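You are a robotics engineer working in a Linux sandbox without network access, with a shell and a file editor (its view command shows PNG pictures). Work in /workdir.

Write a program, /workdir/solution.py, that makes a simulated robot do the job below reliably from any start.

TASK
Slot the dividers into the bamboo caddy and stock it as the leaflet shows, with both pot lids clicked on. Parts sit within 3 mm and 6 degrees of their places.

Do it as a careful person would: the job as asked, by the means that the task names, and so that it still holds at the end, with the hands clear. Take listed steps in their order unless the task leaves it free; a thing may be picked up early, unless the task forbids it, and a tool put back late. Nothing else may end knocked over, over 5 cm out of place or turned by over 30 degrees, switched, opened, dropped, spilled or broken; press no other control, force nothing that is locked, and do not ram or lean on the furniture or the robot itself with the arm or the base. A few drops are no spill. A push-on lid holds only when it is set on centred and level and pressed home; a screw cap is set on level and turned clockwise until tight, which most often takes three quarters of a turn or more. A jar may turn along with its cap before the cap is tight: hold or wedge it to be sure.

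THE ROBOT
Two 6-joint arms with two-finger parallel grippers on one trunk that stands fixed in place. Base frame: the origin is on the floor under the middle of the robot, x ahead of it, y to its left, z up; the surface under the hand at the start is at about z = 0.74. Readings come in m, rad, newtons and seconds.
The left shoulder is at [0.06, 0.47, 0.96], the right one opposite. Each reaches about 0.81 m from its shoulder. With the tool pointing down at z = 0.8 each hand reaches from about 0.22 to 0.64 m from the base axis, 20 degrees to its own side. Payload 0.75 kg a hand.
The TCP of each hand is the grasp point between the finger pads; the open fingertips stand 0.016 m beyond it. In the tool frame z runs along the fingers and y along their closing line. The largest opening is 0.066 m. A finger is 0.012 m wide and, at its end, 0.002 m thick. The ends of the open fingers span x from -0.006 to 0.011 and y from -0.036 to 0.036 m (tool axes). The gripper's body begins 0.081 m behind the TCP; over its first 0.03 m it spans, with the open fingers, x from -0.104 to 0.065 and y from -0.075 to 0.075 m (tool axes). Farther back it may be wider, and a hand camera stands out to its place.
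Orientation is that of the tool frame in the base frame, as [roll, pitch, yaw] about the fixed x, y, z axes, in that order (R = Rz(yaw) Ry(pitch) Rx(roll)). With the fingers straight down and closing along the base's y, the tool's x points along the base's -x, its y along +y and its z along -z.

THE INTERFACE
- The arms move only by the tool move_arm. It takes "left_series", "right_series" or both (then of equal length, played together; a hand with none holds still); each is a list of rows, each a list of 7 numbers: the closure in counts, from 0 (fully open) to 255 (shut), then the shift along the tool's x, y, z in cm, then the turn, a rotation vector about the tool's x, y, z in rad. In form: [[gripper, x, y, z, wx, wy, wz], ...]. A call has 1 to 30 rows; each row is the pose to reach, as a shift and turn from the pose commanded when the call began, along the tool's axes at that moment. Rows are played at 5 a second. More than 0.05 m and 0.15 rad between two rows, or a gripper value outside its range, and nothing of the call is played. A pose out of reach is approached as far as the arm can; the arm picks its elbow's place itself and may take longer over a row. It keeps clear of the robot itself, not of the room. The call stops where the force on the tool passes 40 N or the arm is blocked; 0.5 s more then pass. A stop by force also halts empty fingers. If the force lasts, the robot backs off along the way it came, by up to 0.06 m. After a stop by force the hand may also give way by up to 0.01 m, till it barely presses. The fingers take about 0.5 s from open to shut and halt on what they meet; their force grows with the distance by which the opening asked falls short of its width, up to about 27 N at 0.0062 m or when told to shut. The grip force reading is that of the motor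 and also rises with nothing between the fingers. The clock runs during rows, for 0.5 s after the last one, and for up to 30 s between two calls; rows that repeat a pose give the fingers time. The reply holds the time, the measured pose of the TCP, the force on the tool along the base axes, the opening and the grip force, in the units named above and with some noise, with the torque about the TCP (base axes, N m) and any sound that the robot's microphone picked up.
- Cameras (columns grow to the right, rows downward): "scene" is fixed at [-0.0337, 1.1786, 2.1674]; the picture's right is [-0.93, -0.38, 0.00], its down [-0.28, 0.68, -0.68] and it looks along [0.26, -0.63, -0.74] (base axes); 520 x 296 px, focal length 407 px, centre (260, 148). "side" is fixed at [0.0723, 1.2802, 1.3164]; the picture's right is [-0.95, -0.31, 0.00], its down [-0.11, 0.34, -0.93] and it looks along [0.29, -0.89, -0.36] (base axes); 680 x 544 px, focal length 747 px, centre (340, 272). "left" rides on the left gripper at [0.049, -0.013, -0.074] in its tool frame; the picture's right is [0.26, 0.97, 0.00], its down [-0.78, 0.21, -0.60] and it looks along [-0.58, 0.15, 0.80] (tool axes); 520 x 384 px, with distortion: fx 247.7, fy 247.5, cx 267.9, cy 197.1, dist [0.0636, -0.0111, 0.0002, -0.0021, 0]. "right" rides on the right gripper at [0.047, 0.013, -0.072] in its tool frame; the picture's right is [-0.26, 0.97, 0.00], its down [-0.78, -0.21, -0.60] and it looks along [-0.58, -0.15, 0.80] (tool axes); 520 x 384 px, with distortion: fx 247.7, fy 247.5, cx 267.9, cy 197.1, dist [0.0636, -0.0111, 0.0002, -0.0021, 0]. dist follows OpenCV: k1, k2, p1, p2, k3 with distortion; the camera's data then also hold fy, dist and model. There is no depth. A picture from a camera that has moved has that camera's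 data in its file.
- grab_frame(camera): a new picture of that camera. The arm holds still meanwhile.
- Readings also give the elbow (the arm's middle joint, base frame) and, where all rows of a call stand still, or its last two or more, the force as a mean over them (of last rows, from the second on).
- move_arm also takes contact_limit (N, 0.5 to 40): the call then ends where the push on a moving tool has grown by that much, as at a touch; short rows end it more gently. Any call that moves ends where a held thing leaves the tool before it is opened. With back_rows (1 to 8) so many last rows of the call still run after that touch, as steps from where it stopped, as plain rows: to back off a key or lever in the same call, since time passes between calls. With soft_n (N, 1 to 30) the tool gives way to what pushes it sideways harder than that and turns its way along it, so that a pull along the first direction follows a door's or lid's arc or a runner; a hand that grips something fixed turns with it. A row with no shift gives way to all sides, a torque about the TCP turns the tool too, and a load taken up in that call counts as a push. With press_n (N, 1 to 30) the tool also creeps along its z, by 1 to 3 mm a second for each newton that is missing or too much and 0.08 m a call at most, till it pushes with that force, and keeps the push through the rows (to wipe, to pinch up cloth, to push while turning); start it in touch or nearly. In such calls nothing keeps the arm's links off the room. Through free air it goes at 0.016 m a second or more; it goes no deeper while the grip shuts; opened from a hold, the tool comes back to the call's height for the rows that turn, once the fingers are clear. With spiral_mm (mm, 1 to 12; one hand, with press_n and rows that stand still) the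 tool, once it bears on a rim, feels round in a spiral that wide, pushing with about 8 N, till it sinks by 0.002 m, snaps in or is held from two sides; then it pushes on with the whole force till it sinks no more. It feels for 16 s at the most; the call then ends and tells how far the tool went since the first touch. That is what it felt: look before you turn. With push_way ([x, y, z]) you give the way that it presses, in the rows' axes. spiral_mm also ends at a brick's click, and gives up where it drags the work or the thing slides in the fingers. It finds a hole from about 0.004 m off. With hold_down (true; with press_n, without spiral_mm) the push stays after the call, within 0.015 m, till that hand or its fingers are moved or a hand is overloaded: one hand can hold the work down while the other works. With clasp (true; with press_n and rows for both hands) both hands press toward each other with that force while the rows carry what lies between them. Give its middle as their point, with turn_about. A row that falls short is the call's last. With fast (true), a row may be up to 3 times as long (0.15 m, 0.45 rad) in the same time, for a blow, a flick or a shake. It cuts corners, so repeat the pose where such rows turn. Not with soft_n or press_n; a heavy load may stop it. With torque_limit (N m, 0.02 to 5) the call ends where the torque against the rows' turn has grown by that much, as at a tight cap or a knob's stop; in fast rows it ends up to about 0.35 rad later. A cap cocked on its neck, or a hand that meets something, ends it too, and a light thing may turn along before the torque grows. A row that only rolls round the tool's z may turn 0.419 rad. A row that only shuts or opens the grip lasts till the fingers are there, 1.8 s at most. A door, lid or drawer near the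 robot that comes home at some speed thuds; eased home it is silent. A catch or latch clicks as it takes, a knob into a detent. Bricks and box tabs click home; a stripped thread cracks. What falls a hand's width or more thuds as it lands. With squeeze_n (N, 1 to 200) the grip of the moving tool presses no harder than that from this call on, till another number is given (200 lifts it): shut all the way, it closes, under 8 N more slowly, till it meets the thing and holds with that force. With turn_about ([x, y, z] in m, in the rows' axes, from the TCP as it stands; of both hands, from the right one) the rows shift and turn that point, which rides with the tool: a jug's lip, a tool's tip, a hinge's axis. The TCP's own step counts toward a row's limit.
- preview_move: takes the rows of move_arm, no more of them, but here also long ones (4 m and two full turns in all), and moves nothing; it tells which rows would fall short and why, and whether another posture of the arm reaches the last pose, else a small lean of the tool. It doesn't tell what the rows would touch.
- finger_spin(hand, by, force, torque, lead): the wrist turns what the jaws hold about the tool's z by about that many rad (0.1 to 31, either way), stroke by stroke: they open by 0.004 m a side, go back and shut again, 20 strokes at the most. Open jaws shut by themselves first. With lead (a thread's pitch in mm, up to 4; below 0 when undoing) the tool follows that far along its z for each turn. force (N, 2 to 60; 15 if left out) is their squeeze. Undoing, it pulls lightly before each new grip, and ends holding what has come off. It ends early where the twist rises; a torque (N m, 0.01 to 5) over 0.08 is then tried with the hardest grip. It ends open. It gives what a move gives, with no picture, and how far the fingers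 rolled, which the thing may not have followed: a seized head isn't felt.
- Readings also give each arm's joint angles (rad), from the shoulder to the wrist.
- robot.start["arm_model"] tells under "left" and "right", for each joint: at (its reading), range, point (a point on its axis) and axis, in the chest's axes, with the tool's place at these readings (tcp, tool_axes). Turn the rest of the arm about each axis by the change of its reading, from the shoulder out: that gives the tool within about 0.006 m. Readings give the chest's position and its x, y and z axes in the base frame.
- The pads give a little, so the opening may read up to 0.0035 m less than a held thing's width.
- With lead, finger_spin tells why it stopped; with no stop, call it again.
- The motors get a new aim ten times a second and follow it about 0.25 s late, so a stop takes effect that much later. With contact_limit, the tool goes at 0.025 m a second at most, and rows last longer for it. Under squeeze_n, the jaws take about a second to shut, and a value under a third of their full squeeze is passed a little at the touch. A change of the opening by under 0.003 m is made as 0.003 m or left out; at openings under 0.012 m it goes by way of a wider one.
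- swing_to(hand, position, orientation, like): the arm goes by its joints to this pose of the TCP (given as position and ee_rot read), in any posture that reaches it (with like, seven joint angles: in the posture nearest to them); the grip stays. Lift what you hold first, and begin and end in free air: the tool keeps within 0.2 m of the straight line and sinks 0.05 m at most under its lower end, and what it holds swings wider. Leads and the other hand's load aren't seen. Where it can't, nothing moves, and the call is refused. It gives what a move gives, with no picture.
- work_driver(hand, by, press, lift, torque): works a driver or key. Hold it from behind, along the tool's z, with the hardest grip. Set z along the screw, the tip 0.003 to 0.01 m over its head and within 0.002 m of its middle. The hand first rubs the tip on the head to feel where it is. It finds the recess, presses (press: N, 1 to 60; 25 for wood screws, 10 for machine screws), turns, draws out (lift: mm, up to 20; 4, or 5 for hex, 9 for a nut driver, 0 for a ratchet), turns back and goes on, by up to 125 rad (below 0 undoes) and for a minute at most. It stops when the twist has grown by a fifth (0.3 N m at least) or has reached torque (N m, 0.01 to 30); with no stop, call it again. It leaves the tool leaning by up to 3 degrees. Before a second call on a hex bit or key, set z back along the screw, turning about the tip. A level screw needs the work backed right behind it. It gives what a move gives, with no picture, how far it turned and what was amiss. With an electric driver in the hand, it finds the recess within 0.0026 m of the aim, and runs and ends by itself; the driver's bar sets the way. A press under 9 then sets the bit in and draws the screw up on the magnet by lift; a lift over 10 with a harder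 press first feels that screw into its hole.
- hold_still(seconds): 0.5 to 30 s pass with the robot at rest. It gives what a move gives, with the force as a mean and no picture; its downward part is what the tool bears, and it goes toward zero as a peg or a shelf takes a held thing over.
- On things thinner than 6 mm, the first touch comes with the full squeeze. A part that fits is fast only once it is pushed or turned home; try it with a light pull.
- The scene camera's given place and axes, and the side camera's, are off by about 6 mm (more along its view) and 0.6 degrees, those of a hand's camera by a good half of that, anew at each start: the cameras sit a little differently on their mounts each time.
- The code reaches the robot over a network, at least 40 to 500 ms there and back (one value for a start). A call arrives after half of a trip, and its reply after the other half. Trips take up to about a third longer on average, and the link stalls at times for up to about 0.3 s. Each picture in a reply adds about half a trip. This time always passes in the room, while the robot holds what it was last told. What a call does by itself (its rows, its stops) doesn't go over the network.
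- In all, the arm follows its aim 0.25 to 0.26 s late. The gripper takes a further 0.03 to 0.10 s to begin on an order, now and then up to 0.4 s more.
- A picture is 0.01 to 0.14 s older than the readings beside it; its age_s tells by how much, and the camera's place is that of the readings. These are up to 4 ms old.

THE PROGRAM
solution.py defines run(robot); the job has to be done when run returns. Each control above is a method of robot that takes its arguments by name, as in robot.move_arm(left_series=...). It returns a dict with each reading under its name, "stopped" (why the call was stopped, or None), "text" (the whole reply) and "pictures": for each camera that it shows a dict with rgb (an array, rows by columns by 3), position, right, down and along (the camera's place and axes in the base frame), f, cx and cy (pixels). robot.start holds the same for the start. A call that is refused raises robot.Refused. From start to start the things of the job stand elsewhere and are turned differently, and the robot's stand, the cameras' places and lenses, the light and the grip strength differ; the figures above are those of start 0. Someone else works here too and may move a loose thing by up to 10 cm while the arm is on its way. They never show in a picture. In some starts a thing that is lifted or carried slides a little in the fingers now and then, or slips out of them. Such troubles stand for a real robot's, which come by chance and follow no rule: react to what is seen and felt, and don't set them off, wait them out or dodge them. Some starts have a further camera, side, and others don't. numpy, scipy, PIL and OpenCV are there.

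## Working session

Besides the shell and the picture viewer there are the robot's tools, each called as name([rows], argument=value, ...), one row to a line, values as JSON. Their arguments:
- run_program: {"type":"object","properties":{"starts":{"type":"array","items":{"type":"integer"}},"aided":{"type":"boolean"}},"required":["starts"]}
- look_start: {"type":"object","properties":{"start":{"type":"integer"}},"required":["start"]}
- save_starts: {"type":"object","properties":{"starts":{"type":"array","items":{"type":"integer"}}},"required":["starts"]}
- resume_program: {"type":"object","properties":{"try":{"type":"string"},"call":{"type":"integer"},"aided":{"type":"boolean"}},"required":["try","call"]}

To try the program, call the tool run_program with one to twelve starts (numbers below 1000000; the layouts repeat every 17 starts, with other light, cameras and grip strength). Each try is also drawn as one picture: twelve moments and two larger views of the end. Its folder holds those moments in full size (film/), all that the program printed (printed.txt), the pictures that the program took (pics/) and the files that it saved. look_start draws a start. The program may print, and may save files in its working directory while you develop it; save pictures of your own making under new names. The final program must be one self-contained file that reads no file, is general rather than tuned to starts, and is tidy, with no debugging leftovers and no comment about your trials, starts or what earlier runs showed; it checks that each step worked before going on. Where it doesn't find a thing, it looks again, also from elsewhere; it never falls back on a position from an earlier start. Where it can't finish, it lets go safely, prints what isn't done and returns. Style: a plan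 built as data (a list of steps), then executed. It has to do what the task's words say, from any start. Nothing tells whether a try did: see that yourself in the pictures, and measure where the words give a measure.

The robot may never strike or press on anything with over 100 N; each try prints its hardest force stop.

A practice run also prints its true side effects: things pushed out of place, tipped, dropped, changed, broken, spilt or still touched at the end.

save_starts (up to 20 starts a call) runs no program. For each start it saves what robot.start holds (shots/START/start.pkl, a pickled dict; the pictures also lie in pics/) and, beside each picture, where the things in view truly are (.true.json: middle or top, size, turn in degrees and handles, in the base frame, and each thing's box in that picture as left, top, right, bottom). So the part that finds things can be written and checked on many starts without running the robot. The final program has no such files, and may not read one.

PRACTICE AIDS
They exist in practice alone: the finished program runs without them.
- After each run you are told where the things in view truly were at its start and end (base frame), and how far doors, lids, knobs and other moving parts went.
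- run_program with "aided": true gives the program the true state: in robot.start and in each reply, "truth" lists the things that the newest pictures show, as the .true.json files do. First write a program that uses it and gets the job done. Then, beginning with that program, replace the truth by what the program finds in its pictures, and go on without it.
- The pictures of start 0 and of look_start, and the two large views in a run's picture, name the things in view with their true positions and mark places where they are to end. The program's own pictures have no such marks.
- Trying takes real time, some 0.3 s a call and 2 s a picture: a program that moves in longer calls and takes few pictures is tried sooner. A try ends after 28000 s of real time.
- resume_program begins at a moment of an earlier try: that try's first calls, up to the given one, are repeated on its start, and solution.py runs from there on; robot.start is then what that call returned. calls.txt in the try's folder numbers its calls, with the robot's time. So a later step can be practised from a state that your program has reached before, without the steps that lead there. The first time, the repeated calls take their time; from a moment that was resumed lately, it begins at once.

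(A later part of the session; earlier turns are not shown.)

run_program(starts=[0,3,4,5,7,10,15], aided=true)

```text
start 0: the program ran to its end; ended at 215 s after 116 calls; force stops 0; side effects: none; picture: runs/008_start0/film.png
truly, at the start (base frame, m): bamboo caddy middle [0.489, 0.038, 0.762], turned 99.0 degrees; long divider middle [0.291, 0.063, 0.764], turned -89.0 degrees; short divider middle [0.28, 0.272, 0.764], turned -121.0 degrees; short divider middle [0.314, 0.251, 0.764], turned -121.0 degrees; short divider middle [0.349, 0.231, 0.764], turned -121.0 degrees; mini shampoo middle [0.395, -0.171, 0.785], turned 46.0 degrees; mini conditioner middle [0.519, -0.362, 0.785], turned 123.0 degrees; mini shower gel middle [0.42, -0.313, 0.785], turned -63.0 degrees; mini lotion middle [0.492, -0.219, 0.785], turned 17.0 degrees; swab pot middle [0.308, 0.453, 0.769], turned 145.0 degrees; cotton pad pot middle [0.542, 0.272, 0.769], turned -177.0 degrees; shower cap box middle [0.357, -0.003, 0.77], turned -101.0 degrees; bath cube box middle [0.337, -0.358, 0.77], turned 175.0 degrees; pot lid middle [0.485, 0.474, 0.754], turned -179.0 degrees; pot lid middle [0.369, 0.365, 0.754], turned 98.0 degrees; slotted rest middle [0.291, 0.063, 0.748], turned -89.0 degrees
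truly, at the end (base frame, m): bamboo caddy middle [0.489, 0.038, 0.762], turned 99.0 degrees; long divider middle [0.291, 0.063, 0.764], turned -89.0 degrees; short divider middle [0.28, 0.272, 0.764], turned -121.0 degrees; short divider middle [0.314, 0.251, 0.764], turned -121.0 degrees; short divider middle [0.349, 0.231, 0.764], turned -121.0 degrees; mini shampoo middle [0.395, -0.171, 0.785], turned 46.0 degrees; mini conditioner middle [0.519, -0.362, 0.785], turned 123.0 degrees; mini shower gel middle [0.42, -0.313, 0.785], turned -63.0 degrees; mini lotion middle [0.492, -0.219, 0.785], turned 17.0 degrees; swab pot middle [0.308, 0.453, 0.769], turned 145.0 degrees; cotton pad pot middle [0.542, 0.272, 0.769], turned -177.0 degrees; shower cap box middle [0.357, -0.003, 0.77], turned -101.0 degrees; bath cube box middle [0.337, -0.358, 0.77], turned 175.0 degrees; pot lid middle [0.485, 0.474, 0.754], turned -179.0 degrees; pot lid middle [0.369, 0.365, 0.754], turned 98.0 degrees; slotted rest middle [0.314, 0.251, 0.748], turned -121.0 degrees

start 3: the program ran to its end; ended at 224 s after 118 calls; force stops 0; side effects: none; picture: runs/008_start3/film.png
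truly, at the start (base frame, m): bamboo caddy middle [0.528, -0.021, 0.762], turned 81.0 degrees; long divider middle [0.314, 0.016, 0.764], turned -84.0 degrees; short divider middle [0.311, 0.238, 0.764], turned -83.0 degrees; short divider middle [0.35, 0.243, 0.764], turned -83.0 degrees; short divider middle [0.39, 0.247, 0.764], turned -83.0 degrees; mini shampoo middle [0.389, -0.202, 0.785], turned -69.0 degrees; mini conditioner middle [0.326, -0.346, 0.785], turned 145.0 degrees; mini shower gel middle [0.569, -0.222, 0.785], turned 31.0 degrees; mini lotion middle [0.451, -0.294, 0.785], turned 92.0 degrees; swab pot middle [0.487, 0.37, 0.769], turned 171.0 degrees; cotton pad pot middle [0.557, 0.192, 0.769], turned 146.0 degrees; shower cap box middle [0.369, -0.101, 0.77], turned -147.0 degrees; bath cube box middle [0.477, -0.208, 0.77], turned -46.0 degrees; pot lid middle [0.395, 0.042, 0.754], turned 18.0 degrees; pot lid middle [0.636, 0.292, 0.754], turned 52.0 degrees; slotted rest middle [0.314, 0.016, 0.748], turned -84.0 degrees
truly, at the end (base frame, m): bamboo caddy middle [0.528, -0.021, 0.762], turned 81.0 degrees; long divider middle [0.314, 0.016, 0.764], turned -84.0 degrees; short divider middle [0.311, 0.238, 0.764], turned -83.0 degrees; short divider middle [0.35, 0.243, 0.764], turned -83.0 degrees; short divider middle [0.39, 0.247, 0.764], turned -83.0 degrees; mini shampoo middle [0.389, -0.202, 0.785], turned -69.0 degrees; mini conditioner middle [0.326, -0.346, 0.785], turned 145.0 degrees; mini shower gel middle [0.569, -0.222, 0.785], turned 31.0 degrees; mini lotion middle [0.451, -0.294, 0.785], turned 92.0 degrees; swab pot middle [0.487, 0.37, 0.769], turned 171.0 degrees; cotton pad pot middle [0.557, 0.192, 0.769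], turned 146.0 degrees; shower cap box middle [0.369, -0.101, 0.77], turned -147.0 degrees; bath cube box middle [0.477, -0.208, 0.77], turned -46.0 degrees; pot lid middle [0.395, 0.042, 0.754], turned 18.0 degrees; pot lid middle [0.636, 0.292, 0.754], turned 52.0 degrees; slotted rest middle [0.35, 0.243, 0.748], turned -83.0 degrees

start 4: the program ran to its end; ended at 215 s after 116 calls; force stops 0; side effects: none; picture: runs/008_start4/film.png
truly, at the start (base frame, m): bamboo caddy middle [0.518, 0.005, 0.762], turned 109.0 degrees; long divider middle [0.367, -0.01, 0.764], turned -75.0 degrees; short divider middle [0.359, 0.216, 0.764], turned -72.0 degrees; short divider middle [0.397, 0.228, 0.764], turned -72.0 degrees; short divider middle [0.435, 0.241, 0.764], turned -72.0 degrees; mini shampoo middle [0.677, 0.065, 0.785], turned -175.0 degrees; mini conditioner middle [0.506, -0.291, 0.785], turned -53.0 degrees; mini shower gel middle [0.654, -0.094, 0.785], turned 13.0 degrees; mini lotion middle [0.64, -0.373, 0.785], turned 110.0 degrees; swab pot middle [0.632, 0.188, 0.769], turned 96.0 degrees; cotton pad pot middle [0.549, 0.234, 0.769], turned -116.0 degrees; shower cap box middle [0.378, -0.435, 0.77], turned 72.0 degrees; bath cube box middle [0.428, -0.19, 0.77], turned -12.0 degrees; pot lid middle [0.72, 0.281, 0.754], turned -166.0 degrees; slotted rest middle [0.367, -0.01, 0.748], turned -75.0 degrees; slotted rest middle [0.397, 0.228, 0.748], turned -72.0 degrees
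truly, at the end (base frame, m): bamboo caddy middle [0.518, 0.005, 0.762], turned 109.0 degrees; long divider middle [0.367, -0.01, 0.764], turned -75.0 degrees; short divider middle [0.359, 0.216, 0.764], turned -72.0 degrees; short divider middle [0.397, 0.228, 0.764], turned -72.0 degrees; short divider middle [0.435, 0.241, 0.764], turned -72.0 degrees; mini shampoo middle [0.677, 0.065, 0.785], turned -175.0 degrees; mini conditioner middle [0.506, -0.291, 0.785], turned -53.0 degrees; mini shower gel middle [0.654, -0.094, 0.785], turned 13.0 degrees; mini lotion middle [0.64, -0.373, 0.785], turned 110.0 degrees; swab pot middle [0.632, 0.188, 0.769], turned 96.0 degrees; cotton pad pot middle [0.549, 0.234, 0.769], turned -116.0 degrees; shower cap box middle [0.378, -0.435, 0.77], turned 72.0 degrees; bath cube box middle [0.428, -0.19, 0.77], turned -12.0 degrees; pot lid middle [0.72, 0.281, 0.754], turned -166.0 degrees; pot lid middle [0.574, 0.302, 0.754], turned 79.0 degrees; slotted rest middle [0.397, 0.228, 0.748], turned -72.0 degrees

start 5: the program ran to its end; ended at 217 s after 115 calls; force stops 0; side effects: none; picture: runs/008_start5/film.png
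truly, at the start (base frame, m): bamboo caddy middle [0.409, 0.08, 0.762], turned -90.0 degrees; long divider middle [0.218, 0.014, 0.764], turned -82.0 degrees; short divider middle [0.249, 0.365, 0.764], turned -116.0 degrees; short divider middle [0.285, 0.348, 0.764], turned -116.0 degrees; short divider middle [0.321, 0.33, 0.764], turned -116.0 degrees; mini shampoo middle [0.314, -0.335, 0.785], turned -9.0 degrees; mini conditioner middle [0.369, -0.077, 0.785], turned -70.0 degrees; mini shower gel middle [0.518, 0.048, 0.785], turned 13.0 degrees; mini lotion middle [0.441, -0.14, 0.785], turned 171.0 degrees; swab pot middle [0.539, 0.155, 0.769], turned 53.0 degrees; cotton pad pot middle [0.29, 0.15, 0.769], turned -83.0 degrees; shower cap box middle [0.507, -0.065, 0.77], turned -179.0 degrees; bath cube box middle [0.397, -0.221, 0.77], turned 85.0 degrees; pot lid middle [0.476, 0.31, 0.754], turned 150.0 degrees; pot lid middle [0.536, 0.233, 0.754], turned 176.0 degrees; slotted rest middle [0.218, 0.014, 0.748], turned -82.0 degrees
truly, at the end (base frame, m): bamboo caddy middle [0.409, 0.08, 0.762], turned -90.0 degrees; long divider middle [0.218, 0.014, 0.764], turned -82.0 degrees; short divider middle [0.249, 0.365, 0.764], turned -116.0 degrees; short divider middle [0.285, 0.348, 0.764], turned -116.0 degrees; short divider middle [0.321, 0.33, 0.764], turned -116.0 degrees; mini shampoo middle [0.314, -0.335, 0.785], turned -9.0 degrees; mini conditioner middle [0.369, -0.077, 0.785], turned -70.0 degrees; mini shower gel middle [0.518, 0.048, 0.785], turned 13.0 degrees; mini lotion middle [0.441, -0.14, 0.785], turned 171.0 degrees; swab pot middle [0.539, 0.155, 0.769], turned 53.0 degrees; cotton pad pot middle [0.29, 0.15, 0.769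], turned -83.0 degrees; shower cap box middle [0.507, -0.065, 0.77], turned -179.0 degrees; bath cube box middle [0.397, -0.221, 0.77], turned 85.0 degrees; pot lid middle [0.476, 0.31, 0.754], turned 150.0 degrees; pot lid middle [0.536, 0.233, 0.754], turned 176.0 degrees; slotted rest middle [0.285, 0.348, 0.748], turned -116.0 degrees

start 7: the program ran to its end; ended at 268 s after 116 calls; force stops 0; side effects: none; picture: runs/008_start7/film.png
truly, at the start (base frame, m): bamboo caddy middle [0.471, -0.005, 0.762], turned 170.0 degrees; long divider middle [0.284, -0.107, 0.764], turned -95.0 degrees; short divider middle [0.309, 0.203, 0.764], turned -123.0 degrees; short divider middle [0.342, 0.181, 0.764], turned -123.0 degrees; short divider middle [0.376, 0.16, 0.764], turned -123.0 degrees; mini shampoo middle [0.489, -0.237, 0.785], turned 46.0 degrees; mini conditioner middle [0.582, -0.414, 0.785], turned -151.0 degrees; mini shower gel middle [0.407, -0.203, 0.785], turned -14.0 degrees; mini lotion middle [0.364, -0.505, 0.785], turned -160.0 degrees; swab pot middle [0.364, 0.37, 0.769], turned -128.0 degrees; cotton pad pot middle [0.55, 0.156, 0.769], turned -173.0 degrees; shower cap box middle [0.411, -0.407, 0.77], turned -21.0 degrees; bath cube box middle [0.491, -0.137, 0.77], turned 26.0 degrees; pot lid middle [0.637, 0.201, 0.754], turned 82.0 degrees; pot lid middle [0.61, 0.336, 0.754], turned -155.0 degrees; slotted rest middle [0.342, 0.181, 0.748], turned -123.0 degrees
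truly, at the end (base frame, m): bamboo caddy middle [0.471, -0.005, 0.762], turned 170.0 degrees; long divider middle [0.284, -0.107, 0.764], turned -95.0 degrees; short divider middle [0.309, 0.203, 0.764], turned -123.0 degrees; short divider middle [0.342, 0.181, 0.764], turned -123.0 degrees; short divider middle [0.376, 0.16, 0.764], turned -123.0 degrees; mini shampoo middle [0.489, -0.237, 0.785], turned 46.0 degrees; mini conditioner middle [0.582, -0.414, 0.785], turned -151.0 degrees; mini shower gel middle [0.407, -0.203, 0.785], turned -14.0 degrees; mini lotion middle [0.364, -0.505, 0.785], turned -160.0 degrees; swab pot middle [0.364, 0.37, 0.769], turned -128.0 degrees; cotton pad pot middle [0.55, 0.156, 0.769], turned -173.0 degrees; shower cap box middle [0.411, -0.407, 0.77], turned -21.0 degrees; bath cube box middle [0.491, -0.137, 0.77], turned 26.0 degrees; pot lid middle [0.637, 0.201, 0.754], turned 82.0 degrees; pot lid middle [0.61, 0.336, 0.754], turned -155.0 degrees; slotted rest middle [0.342, 0.181, 0.748], turned -123.0 degrees
off left [ 0.3 -1.4  3.4 -0.  -1.7 -0. ] [ 43.  55.  33.  11.  81. 163.] time: 91.8
left_position: [0.477, 0.0201, 0.8919]
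left_ee_rot: [3.007, -0.22, -1.032]
left_contact_force: [-18.6, 18.5, -0.4]
left_mean force: [-18.93, 17.94, -1.36]
left_moment: [0.28, 0.12, -0.12]
l

start 10: the program ran to its end; ended at 221 s after 114 calls; force stops 0; side effects: none; picture: runs/008_start10/film.png
truly, at the start (base frame, m): bamboo caddy middle [0.379, -0.019, 0.762], turned -90.0 degrees; long divider middle [0.227, 0.028, 0.764], turned -97.0 degrees; short divider middle [0.246, 0.211, 0.764], turned -100.0 degrees; short divider middle [0.285, 0.204, 0.764], turned -100.0 degrees; short divider middle [0.325, 0.197, 0.764], turned -100.0 degrees; mini shampoo middle [0.578, -0.055, 0.785], turned 55.0 degrees; mini conditioner middle [0.523, 0.076, 0.785], turned -101.0 degrees; mini shower gel middle [0.238, -0.134, 0.785], turned -95.0 degrees; mini lotion middle [0.445, -0.215, 0.785], turned 65.0 degrees; swab pot middle [0.538, 0.164, 0.769], turned -127.0 degrees; cotton pad pot middle [0.438, 0.316, 0.769], turned 80.0 degrees; shower cap box middle [0.504, -0.39, 0.77], turned 171.0 degrees; bath cube box middle [0.48, -0.08, 0.77], turned -13.0 degrees; pot lid middle [0.251, 0.327, 0.754], turned -149.0 degrees; pot lid middle [0.428, 0.433, 0.754], turned -26.0 degrees; slotted rest middle [0.285, 0.204, 0.748], turned -100.0 degrees
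truly, at the end (base frame, m): bamboo caddy middle [0.379, -0.019, 0.762], turned -90.0 degrees; long divider middle [0.227, 0.028, 0.764], turned -97.0 degrees; short divider middle [0.246, 0.211, 0.764], turned -100.0 degrees; short divider middle [0.285, 0.204, 0.764], turned -100.0 degrees; short divider middle [0.325, 0.197, 0.764], turned -100.0 degrees; mini shampoo middle [0.578, -0.055, 0.785], turned 55.0 degrees; mini conditioner middle [0.523, 0.076, 0.785], turned -101.0 degrees; mini shower gel middle [0.238, -0.134, 0.785], turned -95.0 degrees; mini lotion middle [0.445, -0.215, 0.785], turned 65.0 degrees; swab pot middle [0.538, 0.164, 0.769], turned -127.0 degrees; cotton pad pot middle [0.438, 0.316, 0.769], turned 80.0 degrees; shower cap box middle [0.504, -0.39, 0.77], turned 171.0 degrees; bath cube box middle [0.48, -0.08, 0.77], turned -13.0 degrees; pot lid middle [0.251, 0.327, 0.754], turned -149.0 degrees; pot lid middle [0.428, 0.433, 0.754], turned -26.0 degrees; slotted rest middle [0.285, 0.204, 0.748], turned -100.0 degrees

start 15: the program ran to its end; ended at 236 s after 115 calls; force stops 0; side effects: none; picture: runs/008_start15/film.png
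truly, at the start (base frame, m): bamboo caddy middle [0.516, -0.091, 0.762], turned 174.0 degrees; long divider middle [0.263, 0.076, 0.764], turned -87.0 degrees; short divider middle [0.253, 0.27, 0.764], turned -91.0 degrees; short divider middle [0.293, 0.269, 0.764], turned -91.0 degrees; short divider middle [0.333, 0.269, 0.764], turned -91.0 degrees; mini shampoo middle [0.281, -0.346, 0.785], turned 145.0 degrees; mini conditioner middle [0.431, -0.24, 0.785], turned -21.0 degrees; mini shower gel middle [0.661, -0.366, 0.785], turned -74.0 degrees; mini lotion middle [0.558, -0.26, 0.785], turned 149.0 degrees; swab pot middle [0.531, 0.084, 0.769], turned 54.0 degrees; cotton pad pot middle [0.582, 0.264, 0.769], turned -36.0 degrees; shower cap box middle [0.302, -0.166, 0.77], turned -145.0 degrees; bath cube box middle [0.37, 0.039, 0.77], turned -111.0 degrees; pot lid middle [0.386, 0.42, 0.754], turned 10.0 degrees; pot lid middle [0.573, 0.171, 0.754], turned 69.0 degrees; slotted rest middle [0.293, 0.269, 0.748], turned -91.0 degrees
truly, at the end (base frame, m): bamboo caddy middle [0.516, -0.091, 0.762], turned 174.0 degrees; long divider middle [0.263, 0.076, 0.764], turned -87.0 degrees; short divider middle [0.253, 0.27, 0.764], turned -91.0 degrees; short divider middle [0.293, 0.269, 0.764], turned -91.0 degrees; short divider middle [0.333, 0.269, 0.764], turned -91.0 degrees; mini shampoo middle [0.281, -0.346, 0.785], turned 145.0 degrees; mini conditioner middle [0.431, -0.24, 0.785], turned -21.0 degrees; mini shower gel middle [0.661, -0.366, 0.785], turned -74.0 degrees; mini lotion middle [0.558, -0.26, 0.785], turned 149.0 degrees; swab pot middle [0.531, 0.084, 0.769], turned 54.0 degrees; cotton pad pot middle [0.582, 0.264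, 0.769], turned -36.0 degrees; shower cap box middle [0.302, -0.166, 0.77], turned -145.0 degrees; bath cube box middle [0.37, 0.039, 0.77], turned -111.0 degrees; pot lid middle [0.386, 0.42, 0.754], turned 10.0 degrees; pot lid middle [0.573, 0.171, 0.754], turned 69.0 degrees; slotted rest middle [0.293, 0.269, 0.748], turned -91.0 degrees
```

```bash
cd /workdir; python - <<'E'
import pickle,sys,numpy as np
np.set_printoptions(precision=2,suppress=True,linewidth=160)
A=[]
for s in (0,3,4,5,7,10,15):
    L,K=pickle.load(open(f'runs/008_start{s}/log.pkl','rb'))
    M=[l for l in L if l[0]=='move']
    print(s,[(k['centre'],k['yaw']) for k in K if 'leaf' in k['name']],[(l[2][:3,3]*1e3) for l in L if l[0]=='mount'])
    for l in M: A.append(np.r_[s,np.degrees(l[2]),np.degrees(l[4]-l[3]),l[5]])
A=np.array(A)
for j in range(6):
    for w in(-1,1):
        m=A[:,13+j]==w;print(j,w,np.percentile(A[m,7+j],[5,25,50,75,95]),end='   ')
    print()
for lo,hi in((30,34),(34,38),(38,45),(45,60),(60,90),(90,170)):
    for w in(-1,1):
        m=(A[:,3]>=lo)&(A[:,3]<hi)&(A[:,15]==w)
        if m.any(): print(lo,hi,w,m.sum(),np.percentile(A[m,9],[0,25,50,75,100]))
for lo,hi in((-80,0),(0,20),(20,35),(35,50),(50,70)):
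    for w in(-1,1):
        m=(A[:,2]>=lo)&(A[:,2]<hi)&(A[:,14]==w)
        if m.any(): print('sh',lo,hi,w,m.sum(),np.percentile(A[m,8],[0,25,50,75,100]))
E
```

```text
0 [] [array([ 48.99, -12.82, -74.09]), array([ 47.89,  12.31, -71.1 ])]
3 [([0.782, -0.019, 0.873], -80.0)] [array([ 48.78, -12.67, -74.01]), array([ 49.32,  12.55, -72.86])]
4 [] [array([ 48.58, -12.91, -74.21]), array([ 49.05,  12.69, -73.13])]
5 [([0.723, 0.108, 0.873], -98.0)] [array([ 48.67, -12.43, -74.3 ]), array([ 49.34,  12.42, -72.8 ])]
7 [([0.771, -0.111, 0.873], -77.0)] [array([ 48.68, -12.7 , -74.24]), array([ 49.25,  12.82, -72.9 ])]
10 [([0.734, -0.053, 0.873], -87.0)] [array([ 48.43, -12.6 , -73.87]), array([ 49.58,  12.5 , -72.88])]
15 [([0.774, 0.052, 0.873], -83.0)] [array([ 48.62, -12.36, -74.46]), array([ 49.14,  12.56, -72.92])]
0 -1 [-0.15  0.04  0.15  0.24  0.46]   0 1 [-0.41 -0.23 -0.16 -0.08  0.11]   
1 -1 [0.94 1.54 2.24 2.71 3.18]   1 1 [-0.33  0.01  0.2   0.43  0.95]   
2 -1 [-0.2   0.47  0.79  1.06  1.77]   2 1 [-0.53 -0.25 -0.08  0.11  0.5 ]   
3 -1 [-0.12  0.04  0.15  0.27  0.49]   3 1 [-0.46 -0.27 -0.15 -0.05  0.09]   
4 -1 [-0.38 -0.02  0.15  0.38  0.6 ]   4 1 [-0.66 -0.39 -0.18 -0.    0.35]   
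5 -1 [-0.13  0.07  0.23  0.37  0.62]   5 1 [-0.64 -0.39 -0.24 -0.09  0.2 ]   
30 34 -1 20 [-0.49  0.48  0.94  1.39  3.77]
30 34 1 4 [-0.37 -0.36 -0.02  0.33  0.35]
34 38 -1 11 [-0.5  -0.15  0.16  0.85  1.74]
34 38 1 4 [-0.33 -0.1   0.02  0.17  0.5 ]
38 45 -1 27 [-2.44  0.24  0.7   1.1   2.33]
38 45 1 15 [-2.84 -0.37 -0.03  0.15  0.81]
45 60 -1 52 [-0.56  0.54  0.95  1.28  3.35]
45 60 1 20 [-0.72 -0.35 -0.04  0.27  0.57]
60 90 -1 67 [-0.34  0.58  0.84  1.    1.93]
60 90 1 58 [-0.64 -0.31  0.04  0.25  1.26]
90 170 -1 48 [0.13 0.54 0.7  0.85 1.16]
90 170 1 129 [-0.63 -0.22 -0.1   0.07  0.69]
sh -80 0 -1 80 [0.59 1.01 1.19 1.55 2.28]
sh -80 0 1 18 [-0.37 -0.22 -0.09  0.05  0.55]
sh 0 20 -1 32 [1.56 1.84 2.07 2.24 2.66]
sh 0 20 1 44 [-0.6  -0.07  0.13  0.27  0.7 ]
sh 20 35 -1 55 [1.71 2.23 2.43 2.62 2.9 ]
sh 20 35 1 67 [-1.    0.01  0.18  0.3   0.87]
sh 35 50 -1 44 [2.04 2.66 2.88 3.02 3.58]
sh 35 50 1 42 [-0.22  0.17  0.36  0.48  1.18]
sh 50 70 -1 27 [1.97 2.8  3.07 3.19 3.34]
sh 50 70 1 46 [-0.97  0.2   0.42  0.77  1.56]
```

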